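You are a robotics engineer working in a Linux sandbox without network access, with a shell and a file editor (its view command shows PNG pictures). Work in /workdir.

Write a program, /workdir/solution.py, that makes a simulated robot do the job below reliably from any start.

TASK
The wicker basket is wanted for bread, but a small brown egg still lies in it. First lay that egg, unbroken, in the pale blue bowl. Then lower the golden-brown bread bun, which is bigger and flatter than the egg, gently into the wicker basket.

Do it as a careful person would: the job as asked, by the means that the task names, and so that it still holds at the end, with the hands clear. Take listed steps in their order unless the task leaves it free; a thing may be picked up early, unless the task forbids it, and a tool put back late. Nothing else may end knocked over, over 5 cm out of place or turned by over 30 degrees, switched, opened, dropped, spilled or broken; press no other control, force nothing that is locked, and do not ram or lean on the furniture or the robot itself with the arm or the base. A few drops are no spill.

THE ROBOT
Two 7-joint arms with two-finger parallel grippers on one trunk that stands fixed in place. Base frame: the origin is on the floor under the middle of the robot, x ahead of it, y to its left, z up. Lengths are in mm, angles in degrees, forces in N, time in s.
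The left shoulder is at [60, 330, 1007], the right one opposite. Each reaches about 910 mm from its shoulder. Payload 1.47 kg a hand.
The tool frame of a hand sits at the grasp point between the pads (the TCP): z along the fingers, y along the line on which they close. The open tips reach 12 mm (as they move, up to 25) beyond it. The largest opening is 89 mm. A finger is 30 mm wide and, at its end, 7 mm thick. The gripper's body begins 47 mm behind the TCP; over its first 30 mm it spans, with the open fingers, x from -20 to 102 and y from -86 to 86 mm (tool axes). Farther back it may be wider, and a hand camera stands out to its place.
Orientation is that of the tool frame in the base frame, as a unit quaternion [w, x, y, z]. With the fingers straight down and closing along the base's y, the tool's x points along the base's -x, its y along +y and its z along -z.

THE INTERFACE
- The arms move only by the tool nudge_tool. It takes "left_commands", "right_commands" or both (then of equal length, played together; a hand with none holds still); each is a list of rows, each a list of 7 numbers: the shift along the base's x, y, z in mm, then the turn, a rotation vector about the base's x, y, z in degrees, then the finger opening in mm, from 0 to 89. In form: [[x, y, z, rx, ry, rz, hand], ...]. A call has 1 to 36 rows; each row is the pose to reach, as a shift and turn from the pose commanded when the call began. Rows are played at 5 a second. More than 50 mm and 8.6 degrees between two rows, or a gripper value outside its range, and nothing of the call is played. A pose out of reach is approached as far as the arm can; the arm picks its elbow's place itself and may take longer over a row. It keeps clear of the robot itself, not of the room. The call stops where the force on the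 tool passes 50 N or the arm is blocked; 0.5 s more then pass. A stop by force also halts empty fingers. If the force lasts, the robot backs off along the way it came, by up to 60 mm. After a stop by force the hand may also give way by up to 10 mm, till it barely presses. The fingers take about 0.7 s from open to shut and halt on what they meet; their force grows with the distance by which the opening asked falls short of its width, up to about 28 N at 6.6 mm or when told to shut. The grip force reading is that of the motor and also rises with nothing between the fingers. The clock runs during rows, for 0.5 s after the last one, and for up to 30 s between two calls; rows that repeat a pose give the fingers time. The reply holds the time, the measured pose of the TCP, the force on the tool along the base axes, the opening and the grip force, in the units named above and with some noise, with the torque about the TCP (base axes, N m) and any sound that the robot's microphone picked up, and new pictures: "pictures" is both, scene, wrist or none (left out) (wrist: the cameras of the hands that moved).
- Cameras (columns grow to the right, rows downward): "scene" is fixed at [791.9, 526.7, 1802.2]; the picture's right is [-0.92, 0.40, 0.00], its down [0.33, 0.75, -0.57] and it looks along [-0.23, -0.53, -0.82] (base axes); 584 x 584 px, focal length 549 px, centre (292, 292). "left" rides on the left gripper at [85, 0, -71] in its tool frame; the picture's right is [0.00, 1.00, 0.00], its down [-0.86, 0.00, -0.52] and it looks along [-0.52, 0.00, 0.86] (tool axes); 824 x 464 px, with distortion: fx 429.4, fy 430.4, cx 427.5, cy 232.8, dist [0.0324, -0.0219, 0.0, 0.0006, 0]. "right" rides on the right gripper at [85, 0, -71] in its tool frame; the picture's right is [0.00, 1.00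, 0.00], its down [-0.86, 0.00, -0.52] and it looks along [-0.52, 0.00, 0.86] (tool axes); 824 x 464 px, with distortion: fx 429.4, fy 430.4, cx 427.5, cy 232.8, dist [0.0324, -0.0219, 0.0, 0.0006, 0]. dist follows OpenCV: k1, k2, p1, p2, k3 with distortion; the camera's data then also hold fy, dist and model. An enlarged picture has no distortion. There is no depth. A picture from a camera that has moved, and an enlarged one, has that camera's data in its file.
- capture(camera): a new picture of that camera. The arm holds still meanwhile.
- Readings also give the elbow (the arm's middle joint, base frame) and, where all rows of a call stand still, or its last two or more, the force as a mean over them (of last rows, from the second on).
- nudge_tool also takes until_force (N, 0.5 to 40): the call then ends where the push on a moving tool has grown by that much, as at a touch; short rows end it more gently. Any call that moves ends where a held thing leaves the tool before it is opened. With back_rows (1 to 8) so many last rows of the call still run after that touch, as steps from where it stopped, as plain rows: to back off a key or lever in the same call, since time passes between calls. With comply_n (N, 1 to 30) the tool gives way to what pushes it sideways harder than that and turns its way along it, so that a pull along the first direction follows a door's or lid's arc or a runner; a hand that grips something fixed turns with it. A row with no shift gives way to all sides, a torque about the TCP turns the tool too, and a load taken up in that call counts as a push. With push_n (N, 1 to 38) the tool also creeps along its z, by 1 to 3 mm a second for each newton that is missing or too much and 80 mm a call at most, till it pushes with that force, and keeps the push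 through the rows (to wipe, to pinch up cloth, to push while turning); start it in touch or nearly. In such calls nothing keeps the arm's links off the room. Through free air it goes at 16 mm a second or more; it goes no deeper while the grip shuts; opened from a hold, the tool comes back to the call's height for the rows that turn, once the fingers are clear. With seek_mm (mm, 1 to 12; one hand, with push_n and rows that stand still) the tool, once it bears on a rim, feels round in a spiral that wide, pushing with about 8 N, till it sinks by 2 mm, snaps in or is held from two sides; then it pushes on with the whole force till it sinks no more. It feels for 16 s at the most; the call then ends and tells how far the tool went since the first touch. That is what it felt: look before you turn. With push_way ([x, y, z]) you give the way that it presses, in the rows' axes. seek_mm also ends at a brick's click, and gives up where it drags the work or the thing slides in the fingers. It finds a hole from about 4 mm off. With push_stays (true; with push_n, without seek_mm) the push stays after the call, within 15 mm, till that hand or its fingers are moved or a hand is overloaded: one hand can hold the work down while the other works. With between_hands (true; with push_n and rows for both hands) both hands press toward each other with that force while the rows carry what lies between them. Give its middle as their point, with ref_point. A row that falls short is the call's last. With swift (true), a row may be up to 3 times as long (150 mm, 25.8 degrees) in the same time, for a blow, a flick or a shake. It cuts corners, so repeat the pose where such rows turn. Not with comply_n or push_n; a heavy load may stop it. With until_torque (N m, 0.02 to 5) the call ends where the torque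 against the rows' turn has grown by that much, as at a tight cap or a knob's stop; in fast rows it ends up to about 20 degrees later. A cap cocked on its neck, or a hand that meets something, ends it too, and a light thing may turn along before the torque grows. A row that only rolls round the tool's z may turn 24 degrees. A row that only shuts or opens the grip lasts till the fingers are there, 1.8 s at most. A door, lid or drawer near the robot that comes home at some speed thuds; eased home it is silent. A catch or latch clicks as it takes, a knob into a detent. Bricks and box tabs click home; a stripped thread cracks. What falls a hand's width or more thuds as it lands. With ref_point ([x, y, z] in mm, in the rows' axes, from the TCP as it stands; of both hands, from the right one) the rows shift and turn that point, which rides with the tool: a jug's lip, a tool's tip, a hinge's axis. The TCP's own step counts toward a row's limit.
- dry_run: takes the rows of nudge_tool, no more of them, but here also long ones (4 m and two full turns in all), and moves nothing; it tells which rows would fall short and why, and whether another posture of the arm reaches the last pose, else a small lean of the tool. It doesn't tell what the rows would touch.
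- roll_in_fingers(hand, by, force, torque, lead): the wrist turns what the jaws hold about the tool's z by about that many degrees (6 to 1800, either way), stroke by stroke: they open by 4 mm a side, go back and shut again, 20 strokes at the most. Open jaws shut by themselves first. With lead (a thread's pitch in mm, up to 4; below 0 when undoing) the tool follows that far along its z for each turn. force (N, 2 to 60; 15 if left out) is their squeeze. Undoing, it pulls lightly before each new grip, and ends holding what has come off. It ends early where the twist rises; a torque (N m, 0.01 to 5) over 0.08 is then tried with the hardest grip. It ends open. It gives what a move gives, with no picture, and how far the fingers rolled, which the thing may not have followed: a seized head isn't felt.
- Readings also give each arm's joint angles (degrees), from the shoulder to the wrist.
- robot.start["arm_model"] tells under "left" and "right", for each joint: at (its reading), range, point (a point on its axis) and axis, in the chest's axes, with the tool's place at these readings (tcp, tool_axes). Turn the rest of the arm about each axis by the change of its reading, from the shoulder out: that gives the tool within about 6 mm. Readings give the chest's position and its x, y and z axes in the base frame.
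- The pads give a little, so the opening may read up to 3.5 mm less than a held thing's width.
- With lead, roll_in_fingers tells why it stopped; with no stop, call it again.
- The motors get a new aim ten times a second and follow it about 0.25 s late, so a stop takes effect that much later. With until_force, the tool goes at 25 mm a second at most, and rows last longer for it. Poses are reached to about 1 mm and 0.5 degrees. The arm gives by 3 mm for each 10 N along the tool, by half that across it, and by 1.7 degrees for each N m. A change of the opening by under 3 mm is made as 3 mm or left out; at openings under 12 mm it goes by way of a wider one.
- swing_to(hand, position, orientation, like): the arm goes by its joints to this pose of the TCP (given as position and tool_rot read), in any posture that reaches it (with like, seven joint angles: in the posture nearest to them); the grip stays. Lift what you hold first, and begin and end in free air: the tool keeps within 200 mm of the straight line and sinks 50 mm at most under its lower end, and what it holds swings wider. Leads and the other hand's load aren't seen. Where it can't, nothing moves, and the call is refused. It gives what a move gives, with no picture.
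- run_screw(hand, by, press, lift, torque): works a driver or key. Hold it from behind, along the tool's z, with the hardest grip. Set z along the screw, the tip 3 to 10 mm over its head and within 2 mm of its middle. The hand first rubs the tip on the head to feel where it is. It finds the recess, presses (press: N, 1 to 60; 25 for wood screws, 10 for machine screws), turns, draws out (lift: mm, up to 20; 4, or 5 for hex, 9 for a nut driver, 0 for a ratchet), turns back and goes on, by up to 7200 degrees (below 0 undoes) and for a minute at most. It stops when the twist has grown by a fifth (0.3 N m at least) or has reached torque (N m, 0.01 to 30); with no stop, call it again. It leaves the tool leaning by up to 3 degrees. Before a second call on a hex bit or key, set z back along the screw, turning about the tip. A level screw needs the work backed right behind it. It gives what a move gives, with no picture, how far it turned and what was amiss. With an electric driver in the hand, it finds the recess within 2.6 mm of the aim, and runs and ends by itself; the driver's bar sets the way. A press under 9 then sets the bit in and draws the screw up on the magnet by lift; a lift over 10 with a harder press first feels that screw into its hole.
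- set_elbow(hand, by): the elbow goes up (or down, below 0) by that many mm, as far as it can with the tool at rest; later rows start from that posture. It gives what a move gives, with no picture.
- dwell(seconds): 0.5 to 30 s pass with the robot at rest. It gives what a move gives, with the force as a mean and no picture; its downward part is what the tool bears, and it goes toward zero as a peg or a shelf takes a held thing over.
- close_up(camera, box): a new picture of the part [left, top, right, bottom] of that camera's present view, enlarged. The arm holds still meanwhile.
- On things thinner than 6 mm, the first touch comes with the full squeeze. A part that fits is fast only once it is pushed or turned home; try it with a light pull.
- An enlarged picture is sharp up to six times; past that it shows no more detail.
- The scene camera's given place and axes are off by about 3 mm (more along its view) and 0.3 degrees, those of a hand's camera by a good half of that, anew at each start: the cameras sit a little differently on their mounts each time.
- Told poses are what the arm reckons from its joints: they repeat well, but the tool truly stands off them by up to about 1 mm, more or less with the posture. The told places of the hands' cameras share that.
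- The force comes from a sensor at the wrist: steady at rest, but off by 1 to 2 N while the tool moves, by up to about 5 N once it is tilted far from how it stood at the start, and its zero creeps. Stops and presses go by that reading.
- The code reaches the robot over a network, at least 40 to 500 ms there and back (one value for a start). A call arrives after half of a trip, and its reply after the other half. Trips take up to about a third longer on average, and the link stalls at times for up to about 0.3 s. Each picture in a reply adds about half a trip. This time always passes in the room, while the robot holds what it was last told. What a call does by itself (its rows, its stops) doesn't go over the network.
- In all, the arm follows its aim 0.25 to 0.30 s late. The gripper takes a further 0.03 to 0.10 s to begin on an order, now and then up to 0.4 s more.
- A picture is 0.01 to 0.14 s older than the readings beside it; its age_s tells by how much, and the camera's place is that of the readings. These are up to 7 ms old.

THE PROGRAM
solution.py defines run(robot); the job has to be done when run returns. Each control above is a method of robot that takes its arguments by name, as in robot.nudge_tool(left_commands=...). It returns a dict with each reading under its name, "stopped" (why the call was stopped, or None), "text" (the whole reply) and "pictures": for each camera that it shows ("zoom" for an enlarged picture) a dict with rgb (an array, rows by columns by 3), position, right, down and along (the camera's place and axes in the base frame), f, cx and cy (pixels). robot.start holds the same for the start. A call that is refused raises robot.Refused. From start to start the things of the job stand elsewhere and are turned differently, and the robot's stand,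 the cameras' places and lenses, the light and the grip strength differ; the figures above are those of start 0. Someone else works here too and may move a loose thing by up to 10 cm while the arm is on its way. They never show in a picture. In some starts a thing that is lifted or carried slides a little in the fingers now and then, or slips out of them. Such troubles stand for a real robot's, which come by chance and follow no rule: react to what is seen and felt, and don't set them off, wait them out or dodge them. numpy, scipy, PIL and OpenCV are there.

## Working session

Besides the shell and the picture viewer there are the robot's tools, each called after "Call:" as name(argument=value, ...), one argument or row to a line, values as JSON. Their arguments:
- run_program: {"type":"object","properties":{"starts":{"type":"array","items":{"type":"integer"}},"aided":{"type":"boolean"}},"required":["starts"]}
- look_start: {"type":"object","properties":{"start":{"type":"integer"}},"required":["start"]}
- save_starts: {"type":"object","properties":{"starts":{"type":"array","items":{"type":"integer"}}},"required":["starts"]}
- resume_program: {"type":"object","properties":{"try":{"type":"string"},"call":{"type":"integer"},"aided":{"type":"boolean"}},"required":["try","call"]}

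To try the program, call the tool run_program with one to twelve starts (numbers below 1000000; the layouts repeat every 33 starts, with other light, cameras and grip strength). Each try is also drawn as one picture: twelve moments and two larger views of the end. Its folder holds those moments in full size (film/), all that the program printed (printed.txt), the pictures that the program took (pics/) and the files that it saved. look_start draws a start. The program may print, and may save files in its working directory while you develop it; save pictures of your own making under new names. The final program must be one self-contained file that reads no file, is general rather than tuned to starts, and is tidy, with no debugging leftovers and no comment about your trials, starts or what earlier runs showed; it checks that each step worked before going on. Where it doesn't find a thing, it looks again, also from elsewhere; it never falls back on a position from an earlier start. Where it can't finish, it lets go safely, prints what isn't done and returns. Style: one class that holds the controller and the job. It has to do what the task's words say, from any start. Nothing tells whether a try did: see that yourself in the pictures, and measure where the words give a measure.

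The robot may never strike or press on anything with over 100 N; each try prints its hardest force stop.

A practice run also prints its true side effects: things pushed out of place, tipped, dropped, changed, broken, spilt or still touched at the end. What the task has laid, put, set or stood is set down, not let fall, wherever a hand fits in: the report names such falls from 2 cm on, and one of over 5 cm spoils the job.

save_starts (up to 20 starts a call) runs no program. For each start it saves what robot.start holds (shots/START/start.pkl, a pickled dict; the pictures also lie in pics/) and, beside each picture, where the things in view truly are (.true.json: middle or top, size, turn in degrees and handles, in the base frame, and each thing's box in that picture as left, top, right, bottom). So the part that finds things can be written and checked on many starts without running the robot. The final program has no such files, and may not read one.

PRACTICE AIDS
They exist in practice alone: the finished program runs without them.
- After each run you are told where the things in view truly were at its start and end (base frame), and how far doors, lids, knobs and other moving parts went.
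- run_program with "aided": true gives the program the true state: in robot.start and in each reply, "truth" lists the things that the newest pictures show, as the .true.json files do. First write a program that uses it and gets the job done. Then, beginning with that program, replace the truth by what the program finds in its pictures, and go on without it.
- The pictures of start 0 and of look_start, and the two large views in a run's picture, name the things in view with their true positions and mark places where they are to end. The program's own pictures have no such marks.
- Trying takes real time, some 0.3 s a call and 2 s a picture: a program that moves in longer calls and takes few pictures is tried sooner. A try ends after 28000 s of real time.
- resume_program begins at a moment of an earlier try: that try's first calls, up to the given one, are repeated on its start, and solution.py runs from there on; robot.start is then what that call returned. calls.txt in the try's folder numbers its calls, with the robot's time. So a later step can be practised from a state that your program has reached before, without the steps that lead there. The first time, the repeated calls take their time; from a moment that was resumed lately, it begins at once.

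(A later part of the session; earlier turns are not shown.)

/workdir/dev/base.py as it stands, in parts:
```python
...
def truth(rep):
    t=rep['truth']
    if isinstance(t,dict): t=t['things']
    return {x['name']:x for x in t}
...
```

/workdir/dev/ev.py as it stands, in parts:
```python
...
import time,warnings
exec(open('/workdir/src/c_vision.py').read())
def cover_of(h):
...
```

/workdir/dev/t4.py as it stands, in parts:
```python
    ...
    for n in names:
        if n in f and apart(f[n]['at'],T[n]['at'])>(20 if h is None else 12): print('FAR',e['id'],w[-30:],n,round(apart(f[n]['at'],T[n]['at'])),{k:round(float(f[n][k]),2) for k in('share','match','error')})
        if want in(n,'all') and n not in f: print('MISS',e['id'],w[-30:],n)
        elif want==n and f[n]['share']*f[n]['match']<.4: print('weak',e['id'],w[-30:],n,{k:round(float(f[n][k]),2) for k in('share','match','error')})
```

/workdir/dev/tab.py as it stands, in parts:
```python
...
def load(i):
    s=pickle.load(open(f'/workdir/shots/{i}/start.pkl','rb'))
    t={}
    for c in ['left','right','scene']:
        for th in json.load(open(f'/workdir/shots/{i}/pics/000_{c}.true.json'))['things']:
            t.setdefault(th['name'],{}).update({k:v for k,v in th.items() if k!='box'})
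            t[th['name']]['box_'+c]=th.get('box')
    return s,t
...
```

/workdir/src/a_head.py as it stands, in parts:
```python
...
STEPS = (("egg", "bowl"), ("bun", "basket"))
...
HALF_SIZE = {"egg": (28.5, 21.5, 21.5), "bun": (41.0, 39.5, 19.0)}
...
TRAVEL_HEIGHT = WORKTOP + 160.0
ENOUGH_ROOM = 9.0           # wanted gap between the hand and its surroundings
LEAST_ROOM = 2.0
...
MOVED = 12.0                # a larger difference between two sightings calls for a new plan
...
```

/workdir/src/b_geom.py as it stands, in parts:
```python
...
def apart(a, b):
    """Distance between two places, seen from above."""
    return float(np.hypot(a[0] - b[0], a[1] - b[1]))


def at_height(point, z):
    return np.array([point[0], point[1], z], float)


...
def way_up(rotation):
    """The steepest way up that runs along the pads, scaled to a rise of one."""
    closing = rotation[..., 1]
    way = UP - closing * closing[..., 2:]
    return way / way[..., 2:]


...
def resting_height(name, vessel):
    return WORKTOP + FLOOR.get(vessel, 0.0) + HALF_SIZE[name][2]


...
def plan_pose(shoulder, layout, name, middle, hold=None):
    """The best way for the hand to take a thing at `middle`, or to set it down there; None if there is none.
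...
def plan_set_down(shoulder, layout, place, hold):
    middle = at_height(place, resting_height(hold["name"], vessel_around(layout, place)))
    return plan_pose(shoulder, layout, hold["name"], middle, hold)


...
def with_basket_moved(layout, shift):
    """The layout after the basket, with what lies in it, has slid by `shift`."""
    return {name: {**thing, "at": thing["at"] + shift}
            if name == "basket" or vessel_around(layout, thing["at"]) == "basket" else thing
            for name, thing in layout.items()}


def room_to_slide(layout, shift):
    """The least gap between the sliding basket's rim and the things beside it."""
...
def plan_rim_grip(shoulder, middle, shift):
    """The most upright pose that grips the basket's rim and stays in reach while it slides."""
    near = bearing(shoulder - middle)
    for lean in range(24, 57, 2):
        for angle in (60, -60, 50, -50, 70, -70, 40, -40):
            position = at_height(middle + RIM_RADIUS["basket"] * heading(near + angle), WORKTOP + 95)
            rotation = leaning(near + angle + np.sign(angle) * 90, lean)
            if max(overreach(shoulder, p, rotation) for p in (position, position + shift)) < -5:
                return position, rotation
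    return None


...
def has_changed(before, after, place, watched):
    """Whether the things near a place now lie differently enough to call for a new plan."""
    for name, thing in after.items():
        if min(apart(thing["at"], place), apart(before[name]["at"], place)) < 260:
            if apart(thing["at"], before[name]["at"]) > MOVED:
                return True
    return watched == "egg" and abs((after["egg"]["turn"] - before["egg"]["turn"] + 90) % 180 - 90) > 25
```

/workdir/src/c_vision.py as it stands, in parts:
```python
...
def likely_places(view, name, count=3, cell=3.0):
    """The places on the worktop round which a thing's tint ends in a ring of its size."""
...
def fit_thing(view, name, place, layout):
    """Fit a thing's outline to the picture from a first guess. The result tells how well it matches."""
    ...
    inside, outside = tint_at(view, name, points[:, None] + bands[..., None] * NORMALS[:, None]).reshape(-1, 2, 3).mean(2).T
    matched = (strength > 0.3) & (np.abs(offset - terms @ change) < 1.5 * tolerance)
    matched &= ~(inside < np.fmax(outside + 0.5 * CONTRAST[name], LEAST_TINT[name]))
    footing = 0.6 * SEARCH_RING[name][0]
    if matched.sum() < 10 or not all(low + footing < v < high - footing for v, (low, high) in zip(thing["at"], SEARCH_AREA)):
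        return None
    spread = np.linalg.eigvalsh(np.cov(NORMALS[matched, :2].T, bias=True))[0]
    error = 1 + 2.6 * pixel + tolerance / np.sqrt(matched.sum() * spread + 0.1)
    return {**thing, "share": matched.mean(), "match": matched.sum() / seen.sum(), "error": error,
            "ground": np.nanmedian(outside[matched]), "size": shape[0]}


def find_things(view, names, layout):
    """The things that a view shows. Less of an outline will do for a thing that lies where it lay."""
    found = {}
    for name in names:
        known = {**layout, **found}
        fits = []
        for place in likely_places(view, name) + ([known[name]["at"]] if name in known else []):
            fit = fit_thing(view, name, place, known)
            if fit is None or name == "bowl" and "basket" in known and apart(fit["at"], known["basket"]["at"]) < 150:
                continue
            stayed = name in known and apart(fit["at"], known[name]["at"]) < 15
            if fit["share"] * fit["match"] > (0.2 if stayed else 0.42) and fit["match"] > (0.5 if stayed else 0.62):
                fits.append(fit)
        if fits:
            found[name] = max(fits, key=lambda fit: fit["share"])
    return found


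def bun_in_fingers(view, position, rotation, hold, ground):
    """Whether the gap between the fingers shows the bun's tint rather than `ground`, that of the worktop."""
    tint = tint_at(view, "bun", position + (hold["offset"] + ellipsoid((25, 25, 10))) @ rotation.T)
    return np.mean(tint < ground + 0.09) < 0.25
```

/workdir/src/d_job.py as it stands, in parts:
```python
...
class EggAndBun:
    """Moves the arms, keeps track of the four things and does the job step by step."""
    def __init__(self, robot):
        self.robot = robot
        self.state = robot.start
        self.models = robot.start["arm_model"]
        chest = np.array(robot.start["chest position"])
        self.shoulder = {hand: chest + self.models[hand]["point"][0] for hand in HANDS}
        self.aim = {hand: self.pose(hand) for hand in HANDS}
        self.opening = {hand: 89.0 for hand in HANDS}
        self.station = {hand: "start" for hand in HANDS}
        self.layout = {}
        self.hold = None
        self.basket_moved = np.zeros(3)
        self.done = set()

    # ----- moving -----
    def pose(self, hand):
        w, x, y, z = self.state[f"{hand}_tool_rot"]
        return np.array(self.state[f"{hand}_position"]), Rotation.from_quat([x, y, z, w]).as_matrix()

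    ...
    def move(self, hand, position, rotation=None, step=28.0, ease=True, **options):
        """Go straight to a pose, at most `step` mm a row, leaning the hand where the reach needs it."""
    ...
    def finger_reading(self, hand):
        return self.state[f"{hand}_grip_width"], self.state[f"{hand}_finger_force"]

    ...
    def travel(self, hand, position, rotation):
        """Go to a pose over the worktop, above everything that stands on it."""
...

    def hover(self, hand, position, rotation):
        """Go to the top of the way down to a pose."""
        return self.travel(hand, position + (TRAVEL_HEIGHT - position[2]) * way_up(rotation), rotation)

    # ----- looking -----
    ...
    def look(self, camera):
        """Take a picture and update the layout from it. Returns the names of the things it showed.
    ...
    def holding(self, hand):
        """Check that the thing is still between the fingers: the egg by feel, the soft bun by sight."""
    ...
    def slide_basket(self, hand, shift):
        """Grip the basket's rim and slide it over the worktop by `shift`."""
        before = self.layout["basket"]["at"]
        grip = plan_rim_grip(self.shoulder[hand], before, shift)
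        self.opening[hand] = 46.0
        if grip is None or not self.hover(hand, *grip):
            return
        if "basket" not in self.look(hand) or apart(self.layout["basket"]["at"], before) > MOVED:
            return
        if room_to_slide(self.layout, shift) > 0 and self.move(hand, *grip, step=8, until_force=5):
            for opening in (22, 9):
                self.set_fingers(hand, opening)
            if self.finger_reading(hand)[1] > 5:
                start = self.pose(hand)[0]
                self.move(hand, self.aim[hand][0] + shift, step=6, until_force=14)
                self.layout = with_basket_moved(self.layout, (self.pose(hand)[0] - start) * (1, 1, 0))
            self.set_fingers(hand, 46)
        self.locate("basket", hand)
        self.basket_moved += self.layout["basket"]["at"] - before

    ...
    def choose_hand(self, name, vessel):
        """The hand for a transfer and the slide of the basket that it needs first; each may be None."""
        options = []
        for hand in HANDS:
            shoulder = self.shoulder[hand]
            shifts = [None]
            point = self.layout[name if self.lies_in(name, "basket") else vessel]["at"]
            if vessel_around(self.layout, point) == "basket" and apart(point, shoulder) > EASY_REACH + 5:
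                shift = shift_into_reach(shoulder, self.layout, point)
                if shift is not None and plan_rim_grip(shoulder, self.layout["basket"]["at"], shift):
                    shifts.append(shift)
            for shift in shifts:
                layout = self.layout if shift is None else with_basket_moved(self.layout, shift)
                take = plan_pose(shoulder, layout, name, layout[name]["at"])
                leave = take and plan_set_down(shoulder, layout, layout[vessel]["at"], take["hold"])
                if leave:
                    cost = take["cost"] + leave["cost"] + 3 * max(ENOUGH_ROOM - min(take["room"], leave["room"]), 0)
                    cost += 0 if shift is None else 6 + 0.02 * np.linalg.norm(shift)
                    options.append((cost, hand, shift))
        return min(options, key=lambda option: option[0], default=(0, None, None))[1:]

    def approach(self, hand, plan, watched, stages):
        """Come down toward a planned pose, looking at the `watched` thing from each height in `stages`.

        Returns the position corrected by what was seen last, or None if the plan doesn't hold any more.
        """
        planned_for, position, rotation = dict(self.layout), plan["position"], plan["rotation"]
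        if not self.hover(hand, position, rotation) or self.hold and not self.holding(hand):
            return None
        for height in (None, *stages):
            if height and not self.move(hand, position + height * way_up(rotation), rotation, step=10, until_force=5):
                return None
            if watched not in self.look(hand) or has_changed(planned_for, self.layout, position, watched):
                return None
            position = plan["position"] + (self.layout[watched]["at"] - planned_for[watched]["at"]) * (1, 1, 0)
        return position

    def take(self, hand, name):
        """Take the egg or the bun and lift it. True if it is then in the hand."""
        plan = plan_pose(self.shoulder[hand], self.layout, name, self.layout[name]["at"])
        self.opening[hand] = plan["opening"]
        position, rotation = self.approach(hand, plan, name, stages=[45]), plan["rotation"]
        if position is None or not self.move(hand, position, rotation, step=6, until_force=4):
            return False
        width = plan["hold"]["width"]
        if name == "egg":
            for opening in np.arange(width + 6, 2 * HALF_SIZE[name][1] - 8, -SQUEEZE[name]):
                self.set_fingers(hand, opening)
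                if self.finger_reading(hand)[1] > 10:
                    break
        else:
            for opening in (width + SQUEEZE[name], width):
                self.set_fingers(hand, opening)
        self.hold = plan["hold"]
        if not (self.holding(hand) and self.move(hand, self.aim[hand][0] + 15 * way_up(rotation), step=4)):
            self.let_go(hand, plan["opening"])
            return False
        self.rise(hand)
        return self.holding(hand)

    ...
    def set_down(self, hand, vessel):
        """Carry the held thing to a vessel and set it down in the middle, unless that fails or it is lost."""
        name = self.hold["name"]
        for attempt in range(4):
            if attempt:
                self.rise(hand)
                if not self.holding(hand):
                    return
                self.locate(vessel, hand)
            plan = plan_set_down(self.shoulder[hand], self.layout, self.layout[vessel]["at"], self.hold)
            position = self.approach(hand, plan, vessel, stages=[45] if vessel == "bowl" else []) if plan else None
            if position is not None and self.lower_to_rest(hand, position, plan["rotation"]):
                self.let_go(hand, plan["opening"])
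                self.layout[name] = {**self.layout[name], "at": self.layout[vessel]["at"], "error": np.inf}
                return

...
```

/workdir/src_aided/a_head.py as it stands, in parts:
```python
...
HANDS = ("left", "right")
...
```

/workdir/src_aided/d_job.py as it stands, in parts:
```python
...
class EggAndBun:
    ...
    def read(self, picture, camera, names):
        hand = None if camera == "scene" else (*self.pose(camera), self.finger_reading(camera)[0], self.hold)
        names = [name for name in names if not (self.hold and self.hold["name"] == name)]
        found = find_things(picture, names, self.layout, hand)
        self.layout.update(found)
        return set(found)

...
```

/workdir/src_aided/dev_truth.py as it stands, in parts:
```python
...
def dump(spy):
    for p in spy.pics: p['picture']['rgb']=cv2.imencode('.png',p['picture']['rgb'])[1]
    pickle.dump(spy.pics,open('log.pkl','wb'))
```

View /workdir/dev/a.png

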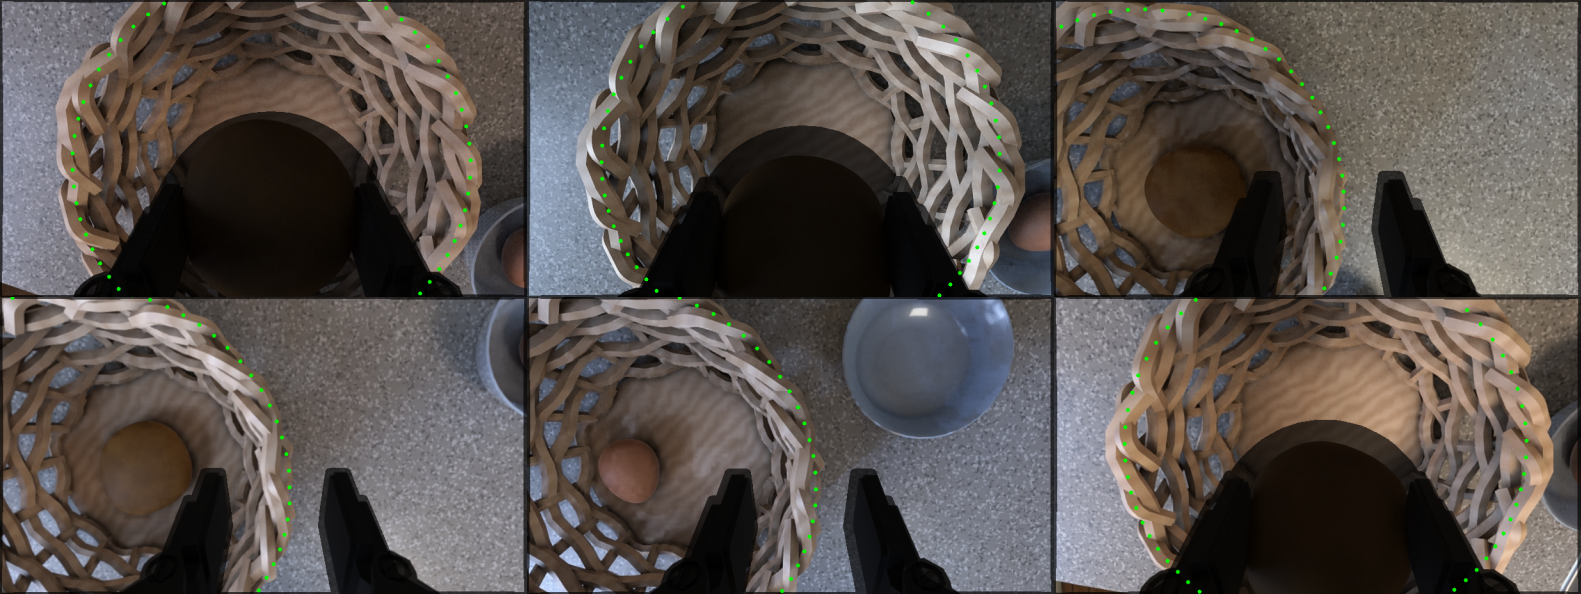

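```bash
cd /workdir; python - <<'E'
p='/workdir/src/c_vision.py'; s=open(p).read()
a=s.index('def find_things'); b=s.index('def bun_in_fingers')
s=s[:a]+'''def find_things(view, names, layout):
    """The things that a view shows. Less of an outline will do for a thing that lies where it lay."""
    found = {}
    for name in names:
        known = {**layout, **found}
        last = [known[name]["at"]] if name in known else []
        fits = [fit for place in likely_places(view, name) + last if (fit := fit_thing(view, name, place, known))]
        if name == "bowl" and "basket" in known:
            fits = [fit for fit in fits if apart(fit["at"], known["basket"]["at"]) > 150]
        fits.sort(key=lambda fit: -fit["score"])
        near = [fit for fit in fits if last and apart(fit["at"], last[0]) < 130]
        if fits and fits[0]["score"] > 0.42:
            found[name] = fits[0]
        elif near and apart(near[0]["at"], last[0]) < 15 and near[0]["score"] > 0.15 and near[0]["match"] > 0.5:
            found[name] = near[0]
    return found


'''+s[b:]
a=s.index('    return {**thing, "share"'); b=s.index('def find_things')
s=s[:a]+'''    match = matched.sum() / seen.sum()
    return {**thing, "match": match, "score": match * matched.mean(), "error": error,
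            "ground": np.median(np.nan_to_num(outside[matched], nan=-0.05))}


'''+s[b:]
open(p,'w').write(s)
p='/workdir/src/d_job.py'; s=open(p).read()
s=s.replace('''    def hover(self, hand, position, rotation):
        """Go to the top of the way down to a pose."""
        return self.travel(hand, position + (TRAVEL_HEIGHT - position[2]) * way_up(rotation), rotation)
''','''    def hover(self, hand, position, rotation, height=TRAVEL_HEIGHT):
        """Go to the top of the way down to a pose."""
        return self.travel(hand, position + (height - position[2]) * way_up(rotation), rotation)
''')
a=s.index('    def approach'); b=s.index('    def take')
s=s[:a]+'''    def approach(self, hand, plan, watched):
        """Come down toward a planned pose, looking at the `watched` thing on the way.

        Returns the position corrected by what was seen last, or None if the plan doesn't hold any more.
        A thing that doesn't show from near by is relied on only after it was seen again from above.
        """
        planned_for, position, rotation = dict(self.layout), plan["position"], plan["rotation"]
        wide = watched == "basket"
        if not self.hover(hand, position, rotation, TRAVEL_HEIGHT + 60 * wide) or self.hold and not self.holding(hand):
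            return None
        for height in [None] if wide else [None, 45]:
            if height and not self.move(hand, position + height * way_up(rotation), rotation, step=10, until_force=5):
                return None
            if watched not in self.look(hand) and apart(self.layout[watched]["at"], self.missed_at) > MOVED:
                self.missed_at = self.layout[watched]["at"]
                return None
            if has_changed(planned_for, self.layout, position, watched):
                return None
            position = plan["position"] + (self.layout[watched]["at"] - planned_for[watched]["at"]) * (1, 1, 0)
        return position

'''+s[b:]
s=s.replace("self.approach(hand, plan, name, stages=[45])","self.approach(hand, plan, name)")
s=s.replace('''self.approach(hand, plan, vessel, stages=[45] if vessel == "bowl" else [])''',"self.approach(hand, plan, vessel)")
s=s.replace('''        self.done = set()
''','''        self.missed_at = np.zeros(3)
        self.done = set()
''',1)
a=s.index('        before = self.layout["basket"]["at"]\n        grip'); b=s.index('            for opening in (22, 9)')
s=s[:a]+'''        plan = plan_rim_grip(self.shoulder[hand], self.layout["basket"]["at"], shift)
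        self.opening[hand] = 46.0
        position = self.approach(hand, plan, "basket") if plan else None
        if position is None or room_to_slide(self.layout, shift) < 0:
            return
        before = self.layout["basket"]["at"]
        if self.move(hand, position, plan["rotation"], step=8, until_force=5):
'''+s[b:]
open(p,'w').write(s)
p='/workdir/src/b_geom.py'; s=open(p).read()
s=s.replace('''                return position, rotation
    return None''','''                return {"position": position, "rotation": rotation}
    return None''')
open(p,'w').write(s)
E
cat > src/dev_spy.py <<'E'

import pickle, inspect as _insp
NAMES={'wicker basket':'basket','blue bowl':'bowl','egg':'egg','bun':'bun'}
def true_layout(T):
    out={}
    for t in T:
        n=NAMES.get(t['name'])
        if n is None: continue
        d={'at':np.array(t['centre'],float)}
        if n=='egg': d.update(turn=t['yaw']+90,half=HALF_SIZE[n][:2])
        if n=='bun': d.update(turn=0.,half=(40,40)); d['at'][2]+=1
        d['raw']=t; out[n]=d
    return out
LOG=[]
def log(*a): LOG.append(' '.join(str(x) for x in a))
def whoami(): return '>'.join(x.function for x in _insp.stack(0)[2:11][::-1] if x.function not in('run','<module>','_run_code','follow','_run_module_as_main','<lambda>','do_job','transfer','view','g','spy_look','move','_exec','main'))
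class Spy:
    def __init__(s,r): s.r=r; s.start=r.start; s.Refused=r.Refused; s.truth=true_layout(r.start.get('truth',[])); s.pics=[]; s.job=None
    def __getattr__(s,k):
        f=getattr(s.r,k)
        def g(**kw):
            who=whoami()
            try: rep=f(**kw)
            except s.Refused as e:
                log('REFUSED',who,e); raise
            if k=='capture':
                new=true_layout(rep.get('truth',[])); s.truth.update(new); c=kw['camera']; j=s.job
                p=dict(rep['pictures'][c]); p['rgb']=p['rgb'].copy()
                s.pics.append(dict(who=who,camera=c,picture=p,truth=new,all=dict(s.truth),layout=dict(j.layout),hand=None if c=='scene' else (*j.pose(c),j.finger_reading(c)[0],j.hold),t=rep['clock']))
                log(f"{rep['clock']:.1f} PIC{len(s.pics)-1} {who} {c}")
            else:
                h=kw.get('hand') or ('left' if 'left_commands' in kw else 'right')
                extra=[l for l in rep['text'].split('\n') if not l.startswith(('left_','right_','chest','clock','left joints allow','right joints allow'))]
                log(f"{rep['clock']:.1f} {who} {h[0]} {rep[h+'_position']} F{rep[h+'_wrist_force']} w{rep[h+'_grip_width']} f{rep[h+'_finger_force']}", ' | '.join(extra)[:200])
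            return rep
        return g
_find=find_things
def find_things(view,names,layout):
    f=_find(view,names,layout)
    log('      ',' | '.join(f"{n} {t['at'][0]:.0f},{t['at'][1]:.0f} s{t['score']:.2f} e{t['error']:.0f}"+(f" t{t['turn']:.0f}" if n=='egg' else '')+(f" MOVED{apart(t['at'],layout[n]['at']):.0f}" if n in layout and apart(t['at'],layout[n]['at'])>12 else '') for n,t in f.items()))
    return f
def run(robot):
    spy=Spy(robot); spy.job=EggAndBun(spy)
    try: spy.job.run()
    finally:
        for p in spy.pics: p['picture']['rgb']=cv2.imencode('.png',p['picture']['rgb'])[1]
        pickle.dump(spy.pics,open('log.pkl','wb')); open('log.txt','w').write('\n'.join(LOG)+'\n')
E
cat > mk.sh <<'E'
cd /workdir; cat src/{a_head.py,b_geom.py,c_vision.py,d_job.py} > solution.py; [ "$1" = spy ] && cat src/dev_spy.py >> solution.py; python -c "import ast;ast.parse(open('solution.py').read())"; python -m pyflakes solution.py 2>/dev/null | head
E
bash mk.sh spy; cd dev; sed -i "s/for k in('share','match','error')/for k in('score','match','error')/g; s/f\[n\]\['share'\]\*f\[n\]\['match'\]<.4/f[n]['score']<.25/" t4.py; python t4.py
cat > t3.py <<'E'
import sys,time; sys.path.insert(0,'/workdir/dev')
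from tab import *
exec(''.join(open('/workdir/src/'+f).read() for f in ['a_head.py','b_geom.py','c_vision.py','d_job.py','dev_truth.py']))
class R: Refused=Exception
def job(i):
    s,t=load(i); r=R(); r.start=s; j=EggAndBun(r); j.layout=true_layout([{**v,'name':k} for k,v in t.items()]); j.layout['basket']['at']+=(6,-4,0); return j
def simulate(j):
    out=[]
    for n,v in STEPS:
        h,sh=j.choose_hand(n,v)
        if h is None: out.append(n+' NONE')
        else:
            if sh is not None: j.layout=with_basket_moved(j.layout,sh)
            tk=plan_pose(j.shoulder[h],j.layout,n,j.layout[n]['at']); lv=plan_set_down(j.shoulder[h],j.layout,j.layout[v]['at'],tk['hold'])
            tl=lambda p: round(np.degrees(np.arccos(np.clip(-p['rotation'][2,2],-1,1))))
            out.append(f"{n} {h:5s} {'' if sh is None else sh[:2].round()} room {tk['room']:.0f},{lv['room']:.0f} lean {tl(tk)},{tl(lv)}")
        j.layout[n]={**j.layout[n],'at':at_height(j.layout[v]['at'],resting_height(n,v))}
    return out
if __name__=='__main__':
    for i in range(33): print(i,simulate(job(i)))
E
python t3.py
```

```text
weak 011.0.24 ransfer>set_down>approach>look basket {'score': 0.23, 'match': 0.78, 'error': 5.72}
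weak 011.7.15 transfer>slide_basket>look basket {'score': 0.21, 'match': 0.94, 'error': 12.96}
MISS 011.7.31 ransfer>set_down>approach>look basket
MISS 013.14.16 ransfer>set_down>approach>look basket
FAR 013.17.11 transfer>inspect>look bowl 14 {'score': 0.16, 'match': 0.68, 'error': 6.58}
MISS 013.17.23 eturn_basket>slide_basket>look basket
weak 013.19.3 transfer>slide_basket>look basket {'score': 0.21, 'match': 0.94, 'error': 12.83}
weak 013.19.26 eturn_basket>slide_basket>look basket {'score': 0.2, 'match': 0.89, 'error': 12.45}
weak 013.28.6 transfer>slide_basket>look basket {'score': 0.2, 'match': 0.89, 'error': 12.33}
FAR 013.32.16 ransfer>set_down>approach>look basket 12 {'score': 0.22, 'match': 0.75, 'error': 5.97}
weak 013.32.16 ransfer>set_down>approach>look basket {'score': 0.22, 'match': 0.75, 'error': 5.97}
0 ['egg right  room 13,16 lean 12,0', 'bun left   room 13,16 lean 9,9']
1 ['egg right  room 10,16 lean 12,0', 'bun left   room 13,16 lean 0,9']
2 ['egg right  room 11,16 lean 12,0', 'bun left  [-20.  29.] room 13,14 lean 15,15']
3 ['egg right  room 9,16 lean 12,0', 'bun right  room 13,16 lean 18,9']
4 ['egg right [-24.   7.] room 7,16 lean 15,0', 'bun left   room 13,16 lean 0,9']
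5 ['egg right  room 13,16 lean 12,0', 'bun left   room 13,16 lean 6,9']
6 ['egg right  room 9,16 lean 15,0', 'bun left   room 13,12 lean 18,21']
7 ['egg right [-89. -65.] room 9,16 lean 15,3', 'bun right  room 13,14 lean 9,15']
8 ['egg right  room 13,16 lean 12,0', 'bun left   room 13,16 lean 0,9']
9 ['egg right  room 12,16 lean 12,0', 'bun left   room 13,16 lean 0,9']
10 ['egg right  room 11,16 lean 12,6', 'bun left   room 13,13 lean 36,21']
11 ['egg right  room 12,16 lean 12,0', 'bun left   room 13,16 lean 0,9']
12 ['egg right  room 11,12 lean 12,30', 'bun left  [-23.  33.] room 13,14 lean 3,15']
13 ['egg right  room 11,16 lean 12,0', 'bun right  room 13,17 lean 36,9']
14 ['egg right  room 9,16 lean 12,0', 'bun right  room 13,15 lean 57,18']
15 ['egg right  room 12,16 lean 12,0', 'bun right  room 13,17 lean 33,9']
16 ['egg right  room 10,16 lean 12,6', 'bun left   room 13,15 lean 0,12']
17 ['egg right [-78. -18.] room 9,16 lean 15,3', 'bun right  room 13,15 lean 24,15']
18 ['egg left   room 8,15 lean 12,21', 'bun left   room 13,16 lean 0,9']
19 ['egg right [-45.  -0.] room 9,17 lean 15,9', 'bun left  [-57.  48.] room 13,14 lean 12,15']
20 ['egg right [-30.  -0.] room 9,16 lean 15,0', 'bun left  [-57.  48.] room 13,15 lean 45,15']
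21 ['egg right  room 12,16 lean 12,0', 'bun right  room 13,16 lean 0,9']
22 ['egg right  room 10,16 lean 12,0', 'bun left   room 13,14 lean 18,15']
23 ['egg right  room 10,16 lean 12,0', 'bun right  room 13,16 lean 6,9']
24 ['egg right  room 13,15 lean 12,9', 'bun left   room 13,16 lean 0,9']
25 ['egg right [-38. -13.] room 8,16 lean 15,0', 'bun left   room 13,14 lean 0,15']
26 ['egg right  room 13,16 lean 12,0', 'bun left   room 13,16 lean 6,9']
27 ['egg right  room 11,15 lean 12,15', 'bun left   room 13,12 lean 24,21']
28 ['egg right [-96. -28.] room 8,16 lean 15,18', 'bun left   room 13,14 lean 27,18']
29 ['egg right  room 9,16 lean 15,0', 'bun left   room 13,11 lean 0,21']
30 ['egg right [-23.   9.] room 8,16 lean 15,0', 'bun left   room 13,15 lean 27,15']
31 ['egg right  room 14,16 lean 9,0', 'bun left   room 13,16 lean 0,9']
32 ['egg right  room 9,16 lean 12,0', 'bun right  room 13,17 lean 48,9']
```

```bash
cd /workdir/dev; cat > t5.py <<'E'
from t3 import *
for i in (2,4,7,12,17,19,20,25,28,30):
    j=job(i); out=[]
    for n,v in STEPS:
        for h in HANDS:
            tk=plan_pose(j.shoulder[h],j.layout,n,j.layout[n]['at']); lv=tk and plan_set_down(j.shoulder[h],j.layout,j.layout[v]['at'],tk['hold'])
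            tl=lambda p: round(np.degrees(np.arccos(np.clip(-p['rotation'][2,2],-1,1))))
            out.append(f"{n} {h[0]} d{apart(j.layout['basket']['at'],j.shoulder[h]):.0f} "+(f"{tk['room']:.0f}/{tl(tk)}" if tk else '-')+','+(f"{lv['room']:.0f}/{tl(lv)}" if lv else '-'))
        j.layout[n]={**j.layout[n],'at':at_height(j.layout[v]['at'],resting_height(n,v))}
    print(i,out)
E
python t5.py
```

```text
2 ['egg l d788 -,-', 'egg r d679 11/12,16/0', 'bun l d788 13/15,8/24', 'bun r d679 -,-']
4 ['egg l d695 6/15,9/36', 'egg r d763 5/18,15/0', 'bun l d695 13/0,16/9', 'bun r d763 13/36,14/18']
7 ['egg l d851 -,-', 'egg r d863 -,-', 'bun l d851 13/0,-', 'bun r d863 13/9,-']
12 ['egg l d792 -,-', 'egg r d677 11/12,12/30', 'bun l d792 13/3,7/24', 'bun r d677 -,-']
17 ['egg l d863 -,-', 'egg r d837 -,-', 'bun l d863 13/0,-', 'bun r d837 13/24,-']
19 ['egg l d867 -,-', 'egg r d801 -,-', 'bun l d867 13/12,-', 'bun r d801 -,-']
20 ['egg l d854 -,-', 'egg r d786 2/21,16/6', 'bun l d854 13/45,-', 'bun r d786 -,-']
25 ['egg l d780 -,-', 'egg r d793 -,-', 'bun l d780 13/0,11/21', 'bun r d793 -,-']
28 ['egg l d843 -,-', 'egg r d855 -,-', 'bun l d843 13/27,-', 'bun r d855 -,-']
30 ['egg l d770 2/18,7/45', 'egg r d770 6/18,15/0', 'bun l d770 13/27,14/18', 'bun r d770 -,-']
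```

```bash
cd /workdir; sed -i 's/^ENOUGH_ROOM = 9.0 /ENOUGH_ROOM = 7.0 /' src/a_head.py; sed -i 's/else 6 + 0.02 \* np.linalg.norm(shift)/else 12 + 0.02 * np.linalg.norm(shift)/' src/d_job.py; bash mk.sh spy; cd dev; python t3.py | grep -E "\[ ?-?[0-9]|NONE"
```

```text
7 ['egg right [-89. -65.] room 9,16 lean 15,3', 'bun right  room 13,14 lean 9,15']
17 ['egg right [-78. -18.] room 9,16 lean 15,3', 'bun right  room 13,15 lean 24,15']
19 ['egg right [-45.  -0.] room 9,17 lean 15,9', 'bun left  [-57.  48.] room 13,14 lean 12,15']
20 ['egg right [-30.  -0.] room 9,16 lean 15,0', 'bun left  [-57.  48.] room 13,15 lean 45,15']
25 ['egg right [-38. -13.] room 8,16 lean 15,0', 'bun left   room 13,14 lean 0,15']
28 ['egg right [-96. -28.] room 8,16 lean 15,18', 'bun left   room 13,14 lean 27,18']
```

Call:
run_program(
  starts=[99,100,103,106,111,113,117,118,119,127,129,131],
)

```text
start 99: the program crashed; ended at 1 s after 1 calls; force stops 0; side effects: none; picture: runs/014_start99/film.png
truly, at the start (base frame, mm): egg middle [661.0, 46.0, 935.0], turned -86.0 degrees; blue bowl middle [706.0, -309.0, 935.0], turned 153.0 degrees; bun middle [787.0, 276.0, 928.0]; wicker basket middle [668.0, 20.0, 960.0], turned -180.0 degrees
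truly, at the end (base frame, mm): egg middle [661.0, 46.0, 935.0], turned -86.0 degrees; blue bowl middle [706.0, -309.0, 935.0], turned 153.0 degrees; bun middle [787.0, 276.0, 928.0]; wicker basket middle [668.0, 20.0, 960.0], turned -180.0 degrees
Traceback (most recent call last):
  File "solution.py", line 977, in run
    try: spy.job.run()
         ~~~~~~~~~~~^^
  File "solution.py", line 920, in run
    self.do_job()
    ~~~~~~~~~~~^^
  File "solution.py", line 905, in do_job
    self.look("scene")
    ~~~~~~~~~^^^^^^^^^
  File "solution.py", line 664, in look
    found = find_things(self.view(camera, self.hold), names, self.layout)
                        ~~~~~~~~~^^^^^^^^^^^^^^^^^^^
  File "solution.py", line 653, in view
    picture = self.robot.capture(camera=camera)["pictures"][camera]
              ~~~~~~~~~~~~~~~~~~^^^^^^^^^^^^^^^
  File "solution.py", line 962, in g
    s.pics.append(dict(who=who,camera=c,picture=p,truth=new,all=dict(s.truth),layout=dict(j.layout),hand=None if c=='scene' else (*j.pose(c),j.finger_reading(c)[0],j.hold),t=rep['clock']))
                                                                                                                                                                              ~~~^^^^^^^^^
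KeyError: 'clock'

start 100: the program crashed; ended at 0 s after 1 calls; force stops 0; side effects: none; picture: runs/014_start100/film.png
truly, at the start (base frame, mm): egg middle [629.0, -50.0, 935.0], turned -94.0 degrees; blue bowl middle [688.0, -326.0, 935.0], turned -89.0 degrees; bun middle [610.0, 174.0, 928.0]; wicker basket middle [637.0, -80.0, 960.0], turned -180.0 degrees
truly, at the end (base frame, mm): egg middle [629.0, -50.0, 935.0], turned -94.0 degrees; blue bowl middle [688.0, -326.0, 935.0], turned -89.0 degrees; bun middle [610.0, 174.0, 928.0]; wicker basket middle [637.0, -80.0, 960.0], turned -180.0 degrees
Traceback (most recent call last):
  File "solution.py", line 977, in run
    try: spy.job.run()
         ~~~~~~~~~~~^^
  File "solution.py", line 920, in run
    self.do_job()
    ~~~~~~~~~~~^^
  File "solution.py", line 905, in do_job
    self.look("scene")
    ~~~~~~~~~^^^^^^^^^
  File "solution.py", line 664, in look
    found = find_things(self.view(camera, self.hold), names, self.layout)
                        ~~~~~~~~~^^^^^^^^^^^^^^^^^^^
  File "solution.py", line 653, in view
    picture = self.robot.capture(camera=camera)["pictures"][camera]
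              ~~~~~~~~~~~~~~~~~~^^^^^^^^^^^^^^^
  File "solution.py", line 962, in g
    s.pics.append(dict(who=who,camera=c,picture=p,truth=new,all=dict(s.truth),layout=dict(j.layout),hand=None if c=='scene' else (*j.pose(c),j.finger_reading(c)[0],j.hold),t=rep['clock']))
                                                                                                                                                                              ~~~^^^^^^^^^
KeyError: 'clock'

start 103: the program crashed; ended at 0 s after 1 calls; force stops 0; side effects: none; picture: runs/014_start103/film.png
truly, at the start (base frame, mm): egg middle [690.0, 108.0, 935.0], turned -83.0 degrees; blue bowl middle [681.0, -243.0, 935.0], turned -87.0 degrees; bun middle [565.0, 338.0, 928.0]; wicker basket middle [700.0, 80.0, 960.0], turned -180.0 degrees
truly, at the end (base frame, mm): egg middle [690.0, 108.0, 935.0], turned -83.0 degrees; blue bowl middle [681.0, -243.0, 935.0], turned -87.0 degrees; bun middle [565.0, 338.0, 928.0]; wicker basket middle [700.0, 80.0, 960.0], turned -180.0 degrees
Traceback (most recent call last):
  File "solution.py", line 977, in run
    try: spy.job.run()
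         ~~~~~~~~~~~^^
  File "solution.py", line 920, in run
    self.do_job()
    ~~~~~~~~~~~^^
  File "solution.py", line 905, in do_job
    self.look("scene")
    ~~~~~~~~~^^^^^^^^^
  File "solution.py", line 664, in look
    found = find_things(self.view(camera, self.hold), names, self.layout)
                        ~~~~~~~~~^^^^^^^^^^^^^^^^^^^
  File "solution.py", line 653, in view
    picture = self.robot.capture(camera=camera)["pictures"][camera]
              ~~~~~~~~~~~~~~~~~~^^^^^^^^^^^^^^^
  File "solution.py", line 962, in g
    s.pics.append(dict(who=who,camera=c,picture=p,truth=new,all=dict(s.truth),layout=dict(j.layout),hand=None if c=='scene' else (*j.pose(c),j.finger_reading(c)[0],j.hold),t=rep['clock']))
                                                                                                                                                                              ~~~^^^^^^^^^
KeyError: 'clock'

start 106: the program crashed; ended at 0 s after 1 calls; force stops 0; side effects: none; picture: runs/014_start106/film.png
truly, at the start (base frame, mm): egg middle [835.0, 48.0, 935.0], turned -83.0 degrees; blue bowl middle [756.0, -305.0, 935.0], turned 126.0 degrees; bun middle [631.0, 117.0, 928.0]; wicker basket middle [845.0, 20.0, 960.0], turned -180.0 degrees
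truly, at the end (base frame, mm): egg middle [835.0, 48.0, 935.0], turned -83.0 degrees; blue bowl middle [756.0, -305.0, 935.0], turned 126.0 degrees; bun middle [631.0, 117.0, 928.0]; wicker basket middle [845.0, 20.0, 960.0], turned -180.0 degrees
Traceback (most recent call last):
  File "solution.py", line 977, in run
    try: spy.job.run()
         ~~~~~~~~~~~^^
  File "solution.py", line 920, in run
    self.do_job()
    ~~~~~~~~~~~^^
  File "solution.py", line 905, in do_job
    self.look("scene")
    ~~~~~~~~~^^^^^^^^^
  File "solution.py", line 664, in look
    found = find_things(self.view(camera, self.hold), names, self.layout)
                        ~~~~~~~~~^^^^^^^^^^^^^^^^^^^
  File "solution.py", line 653, in view
    picture = self.robot.capture(camera=camera)["pictures"][camera]
              ~~~~~~~~~~~~~~~~~~^^^^^^^^^^^^^^^
  File "solution.py", line 962, in g
    s.pics.append(dict(who=who,camera=c,picture=p,truth=new,all=dict(s.truth),layout=dict(j.layout),hand=None if c=='scene' else (*j.pose(c),j.finger_reading(c)[0],j.hold),t=rep['clock']))
                                                                                                                                                                              ~~~^^^^^^^^^
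KeyError: 'clock'

start 111: the program crashed; ended at 0 s after 1 calls; force stops 0; side effects: none; picture: runs/014_start111/film.png
truly, at the start (base frame, mm): egg middle [690.0, -96.0, 935.0], turned -83.0 degrees; blue bowl middle [876.0, -340.0, 935.0], turned 112.0 degrees; bun middle [759.0, 233.0, 928.0]; wicker basket middle [700.0, -124.0, 960.0], turned 180.0 degrees
truly, at the end (base frame, mm): egg middle [690.0, -96.0, 935.0], turned -83.0 degrees; blue bowl middle [876.0, -340.0, 935.0], turned 112.0 degrees; bun middle [759.0, 233.0, 928.0]; wicker basket middle [700.0, -124.0, 960.0], turned 180.0 degrees
Traceback (most recent call last):
  File "solution.py", line 977, in run
    try: spy.job.run()
         ~~~~~~~~~~~^^
  File "solution.py", line 920, in run
    self.do_job()
    ~~~~~~~~~~~^^
  File "solution.py", line 905, in do_job
    self.look("scene")
    ~~~~~~~~~^^^^^^^^^
  File "solution.py", line 664, in look
    found = find_things(self.view(camera, self.hold), names, self.layout)
                        ~~~~~~~~~^^^^^^^^^^^^^^^^^^^
  File "solution.py", line 653, in view
    picture = self.robot.capture(camera=camera)["pictures"][camera]
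              ~~~~~~~~~~~~~~~~~~^^^^^^^^^^^^^^^
  File "solution.py", line 962, in g
    s.pics.append(dict(who=who,camera=c,picture=p,truth=new,all=dict(s.truth),layout=dict(j.layout),hand=None if c=='scene' else (*j.pose(c),j.finger_reading(c)[0],j.hold),t=rep['clock']))
                                                                                                                                                                              ~~~^^^^^^^^^
KeyError: 'clock'

start 113: the program crashed; ended at 0 s after 1 calls; force stops 0; side effects: none; picture: runs/014_start113/film.png
truly, at the start (base frame, mm): egg middle [690.0, -145.0, 935.0], turned -83.0 degrees; blue bowl middle [701.0, -383.0, 935.0], turned -101.0 degrees; bun middle [829.0, 105.0, 928.0]; wicker basket middle [700.0, -173.0, 960.0], turned 180.0 degrees
truly, at the end (base frame, mm): egg middle [690.0, -145.0, 935.0], turned -83.0 degrees; blue bowl middle [701.0, -383.0, 935.0], turned -101.0 degrees; bun middle [829.0, 105.0, 928.0]; wicker basket middle [700.0, -173.0, 960.0], turned 180.0 degrees
Traceback (most recent call last):
  File "solution.py", line 977, in run
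    try: spy.job.run()
         ~~~~~~~~~~~^^
  File "solution.py", line 920, in run
    self.do_job()
    ~~~~~~~~~~~^^
  File "solution.py", line 905, in do_job
    self.look("scene")
    ~~~~~~~~~^^^^^^^^^
  File "solution.py", line 664, in look
    found = find_things(self.view(camera, self.hold), names, self.layout)
                        ~~~~~~~~~^^^^^^^^^^^^^^^^^^^
  File "solution.py", line 653, in view
    picture = self.robot.capture(camera=camera)["pictures"][camera]
              ~~~~~~~~~~~~~~~~~~^^^^^^^^^^^^^^^
  File "solution.py", line 962, in g
    s.pics.append(dict(who=who,camera=c,picture=p,truth=new,all=dict(s.truth),layout=dict(j.layout),hand=None if c=='scene' else (*j.pose(c),j.finger_reading(c)[0],j.hold),t=rep['clock']))
                                                                                                                                                                              ~~~^^^^^^^^^
KeyError: 'clock'

start 117: the program crashed; ended at 0 s after 1 calls; force stops 0; side effects: none; picture: runs/014_start117/film.png
truly, at the start (base frame, mm): egg middle [690.0, 156.0, 935.0], turned -83.0 degrees; blue bowl middle [695.0, -123.0, 935.0], turned 24.0 degrees; bun middle [641.0, 320.0, 928.0]; wicker basket middle [700.0, 128.0, 960.0], turned 180.0 degrees
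truly, at the end (base frame, mm): egg middle [690.0, 156.0, 935.0], turned -83.0 degrees; blue bowl middle [695.0, -123.0, 935.0], turned 24.0 degrees; bun middle [641.0, 320.0, 928.0]; wicker basket middle [700.0, 128.0, 960.0], turned 180.0 degrees
Traceback (most recent call last):
  File "solution.py", line 977, in run
    try: spy.job.run()
         ~~~~~~~~~~~^^
  File "solution.py", line 920, in run
    self.do_job()
    ~~~~~~~~~~~^^
  File "solution.py", line 905, in do_job
    self.look("scene")
    ~~~~~~~~~^^^^^^^^^
  File "solution.py", line 664, in look
    found = find_things(self.view(camera, self.hold), names, self.layout)
                        ~~~~~~~~~^^^^^^^^^^^^^^^^^^^
  File "solution.py", line 653, in view
    picture = self.robot.capture(camera=camera)["pictures"][camera]
              ~~~~~~~~~~~~~~~~~~^^^^^^^^^^^^^^^
  File "solution.py", line 962, in g
    s.pics.append(dict(who=who,camera=c,picture=p,truth=new,all=dict(s.truth),layout=dict(j.layout),hand=None if c=='scene' else (*j.pose(c),j.finger_reading(c)[0],j.hold),t=rep['clock']))
                                                                                                                                                                              ~~~^^^^^^^^^
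KeyError: 'clock'

start 118: the program crashed; ended at 0 s after 1 calls; force stops 0; side effects: none; picture: runs/014_start118/film.png
truly, at the start (base frame, mm): egg middle [806.0, -52.0, 935.0], turned -83.0 degrees; blue bowl middle [782.0, -380.0, 935.0], turned 162.0 degrees; bun middle [787.0, 208.0, 928.0]; wicker basket middle [816.0, -80.0, 960.0], turned 180.0 degrees
truly, at the end (base frame, mm): egg middle [806.0, -52.0, 935.0], turned -83.0 degrees; blue bowl middle [782.0, -380.0, 935.0], turned 162.0 degrees; bun middle [787.0, 208.0, 928.0]; wicker basket middle [816.0, -80.0, 960.0], turned 180.0 degrees
Traceback (most recent call last):
  File "solution.py", line 977, in run
    try: spy.job.run()
         ~~~~~~~~~~~^^
  File "solution.py", line 920, in run
    self.do_job()
    ~~~~~~~~~~~^^
  File "solution.py", line 905, in do_job
    self.look("scene")
    ~~~~~~~~~^^^^^^^^^
  File "solution.py", line 664, in look
    found = find_things(self.view(camera, self.hold), names, self.layout)
                        ~~~~~~~~~^^^^^^^^^^^^^^^^^^^
  File "solution.py", line 653, in view
    picture = self.robot.capture(camera=camera)["pictures"][camera]
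              ~~~~~~~~~~~~~~~~~~^^^^^^^^^^^^^^^
  File "solution.py", line 962, in g
    s.pics.append(dict(who=who,camera=c,picture=p,truth=new,all=dict(s.truth),layout=dict(j.layout),hand=None if c=='scene' else (*j.pose(c),j.finger_reading(c)[0],j.hold),t=rep['clock']))
                                                                                                                                                                              ~~~^^^^^^^^^
KeyError: 'clock'

start 119: the program crashed; ended at 0 s after 1 calls; force stops 0; side effects: none; picture: runs/014_start119/film.png
truly, at the start (base frame, mm): egg middle [791.0, -52.0, 935.0], turned -83.0 degrees; blue bowl middle [681.0, -330.0, 935.0], turned 85.0 degrees; bun middle [907.0, 170.0, 928.0]; wicker basket middle [801.0, -80.0, 960.0], turned 180.0 degrees
truly, at the end (base frame, mm): egg middle [791.0, -52.0, 935.0], turned -83.0 degrees; blue bowl middle [681.0, -330.0, 935.0], turned 85.0 degrees; bun middle [907.0, 170.0, 928.0]; wicker basket middle [801.0, -80.0, 960.0], turned 180.0 degrees
Traceback (most recent call last):
  File "solution.py", line 977, in run
    try: spy.job.run()
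         ~~~~~~~~~~~^^
  File "solution.py", line 920, in run
    self.do_job()
    ~~~~~~~~~~~^^
  File "solution.py", line 905, in do_job
    self.look("scene")
    ~~~~~~~~~^^^^^^^^^
  File "solution.py", line 664, in look
    found = find_things(self.view(camera, self.hold), names, self.layout)
                        ~~~~~~~~~^^^^^^^^^^^^^^^^^^^
  File "solution.py", line 653, in view
    picture = self.robot.capture(camera=camera)["pictures"][camera]
              ~~~~~~~~~~~~~~~~~~^^^^^^^^^^^^^^^
  File "solution.py", line 962, in g
    s.pics.append(dict(who=who,camera=c,picture=p,truth=new,all=dict(s.truth),layout=dict(j.layout),hand=None if c=='scene' else (*j.pose(c),j.finger_reading(c)[0],j.hold),t=rep['clock']))
                                                                                                                                                                              ~~~^^^^^^^^^
KeyError: 'clock'

start 127: the program crashed; ended at 0 s after 1 calls; force stops 0; side effects: none; picture: runs/014_start127/film.png
truly, at the start (base frame, mm): egg middle [826.0, 48.0, 935.0], turned -83.0 degrees; blue bowl middle [819.0, -223.0, 935.0], turned -161.0 degrees; bun middle [869.0, 340.0, 928.0]; wicker basket middle [836.0, 20.0, 960.0], turned 180.0 degrees
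truly, at the end (base frame, mm): egg middle [826.0, 48.0, 935.0], turned -83.0 degrees; blue bowl middle [819.0, -223.0, 935.0], turned -161.0 degrees; bun middle [869.0, 340.0, 928.0]; wicker basket middle [836.0, 20.0, 960.0], turned 180.0 degrees
Traceback (most recent call last):
  File "solution.py", line 977, in run
    try: spy.job.run()
         ~~~~~~~~~~~^^
  File "solution.py", line 920, in run
    self.do_job()
    ~~~~~~~~~~~^^
  File "solution.py", line 905, in do_job
    self.look("scene")
    ~~~~~~~~~^^^^^^^^^
  File "solution.py", line 664, in look
    found = find_things(self.view(camera, self.hold), names, self.layout)
                        ~~~~~~~~~^^^^^^^^^^^^^^^^^^^
  File "solution.py", line 653, in view
    picture = self.robot.capture(camera=camera)["pictures"][camera]
              ~~~~~~~~~~~~~~~~~~^^^^^^^^^^^^^^^
  File "solution.py", line 962, in g
    s.pics.append(dict(who=who,camera=c,picture=p,truth=new,all=dict(s.truth),layout=dict(j.layout),hand=None if c=='scene' else (*j.pose(c),j.finger_reading(c)[0],j.hold),t=rep['clock']))
                                                                                                                                                                              ~~~^^^^^^^^^
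KeyError: 'clock'

start 129: the program crashed; ended at 0 s after 1 calls; force stops 0; side effects: none; picture: runs/014_start129/film.png
truly, at the start (base frame, mm): egg middle [740.0, 32.0, 935.0], turned -83.0 degrees; blue bowl middle [734.0, -218.0, 935.0], turned 0.0 degrees; bun middle [858.0, 228.0, 928.0]; wicker basket middle [750.0, 4.0, 960.0], turned 180.0 degrees
truly, at the end (base frame, mm): egg middle [740.0, 32.0, 935.0], turned -83.0 degrees; blue bowl middle [734.0, -218.0, 935.0], turned 0.0 degrees; bun middle [858.0, 228.0, 928.0]; wicker basket middle [750.0, 4.0, 960.0], turned 180.0 degrees
Traceback (most recent call last):
  File "solution.py", line 977, in run
    try: spy.job.run()
         ~~~~~~~~~~~^^
  File "solution.py", line 920, in run
    self.do_job()
    ~~~~~~~~~~~^^
  File "solution.py", line 905, in do_job
    self.look("scene")
    ~~~~~~~~~^^^^^^^^^
  File "solution.py", line 664, in look
    found = find_things(self.view(camera, self.hold), names, self.layout)
                        ~~~~~~~~~^^^^^^^^^^^^^^^^^^^
  File "solution.py", line 653, in view
    picture = self.robot.capture(camera=camera)["pictures"][camera]
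              ~~~~~~~~~~~~~~~~~~^^^^^^^^^^^^^^^
  File "solution.py", line 962, in g
    s.pics.append(dict(who=who,camera=c,picture=p,truth=new,all=dict(s.truth),layout=dict(j.layout),hand=None if c=='scene' else (*j.pose(c),j.finger_reading(c)[0],j.hold),t=rep['clock']))
                                                                                                                                                                              ~~~^^^^^^^^^
KeyError: 'clock'

start 131: the program crashed; ended at 0 s after 1 calls; force stops 0; side effects: none; picture: runs/014_start131/film.png
truly, at the start (base frame, mm): egg middle [690.0, -168.0, 935.0], turned -83.0 degrees; blue bowl middle [740.0, -415.0, 935.0], turned -161.0 degrees; bun middle [824.0, 88.0, 928.0]; wicker basket middle [700.0, -196.0, 960.0], turned 180.0 degrees
truly, at the end (base frame, mm): egg middle [690.0, -168.0, 935.0], turned -83.0 degrees; blue bowl middle [740.0, -415.0, 935.0], turned -161.0 degrees; bun middle [824.0, 88.0, 928.0]; wicker basket middle [700.0, -196.0, 960.0], turned 180.0 degrees
Traceback (most recent call last):
  File "solution.py", line 977, in run
    try: spy.job.run()
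         ~~~~~~~~~~~^^
  File "solution.py", line 920, in run
    self.do_job()
    ~~~~~~~~~~~^^
  File "solution.py", line 905, in do_job
    self.look("scene")
    ~~~~~~~~~^^^^^^^^^
  File "solution.py", line 664, in look
    found = find_things(self.view(camera, self.hold), names, self.layout)
                        ~~~~~~~~~^^^^^^^^^^^^^^^^^^^
  File "solution.py", line 653, in view
    picture = self.robot.capture(camera=camera)["pictures"][camera]
              ~~~~~~~~~~~~~~~~~~^^^^^^^^^^^^^^^
  File "solution.py", line 962, in g
    s.pics.append(dict(who=who,camera=c,picture=p,truth=new,all=dict(s.truth),layout=dict(j.layout),hand=None if c=='scene' else (*j.pose(c),j.finger_reading(c)[0],j.hold),t=rep['clock']))
                                                                                                                                                                              ~~~^^^^^^^^^
KeyError: 'clock'
```

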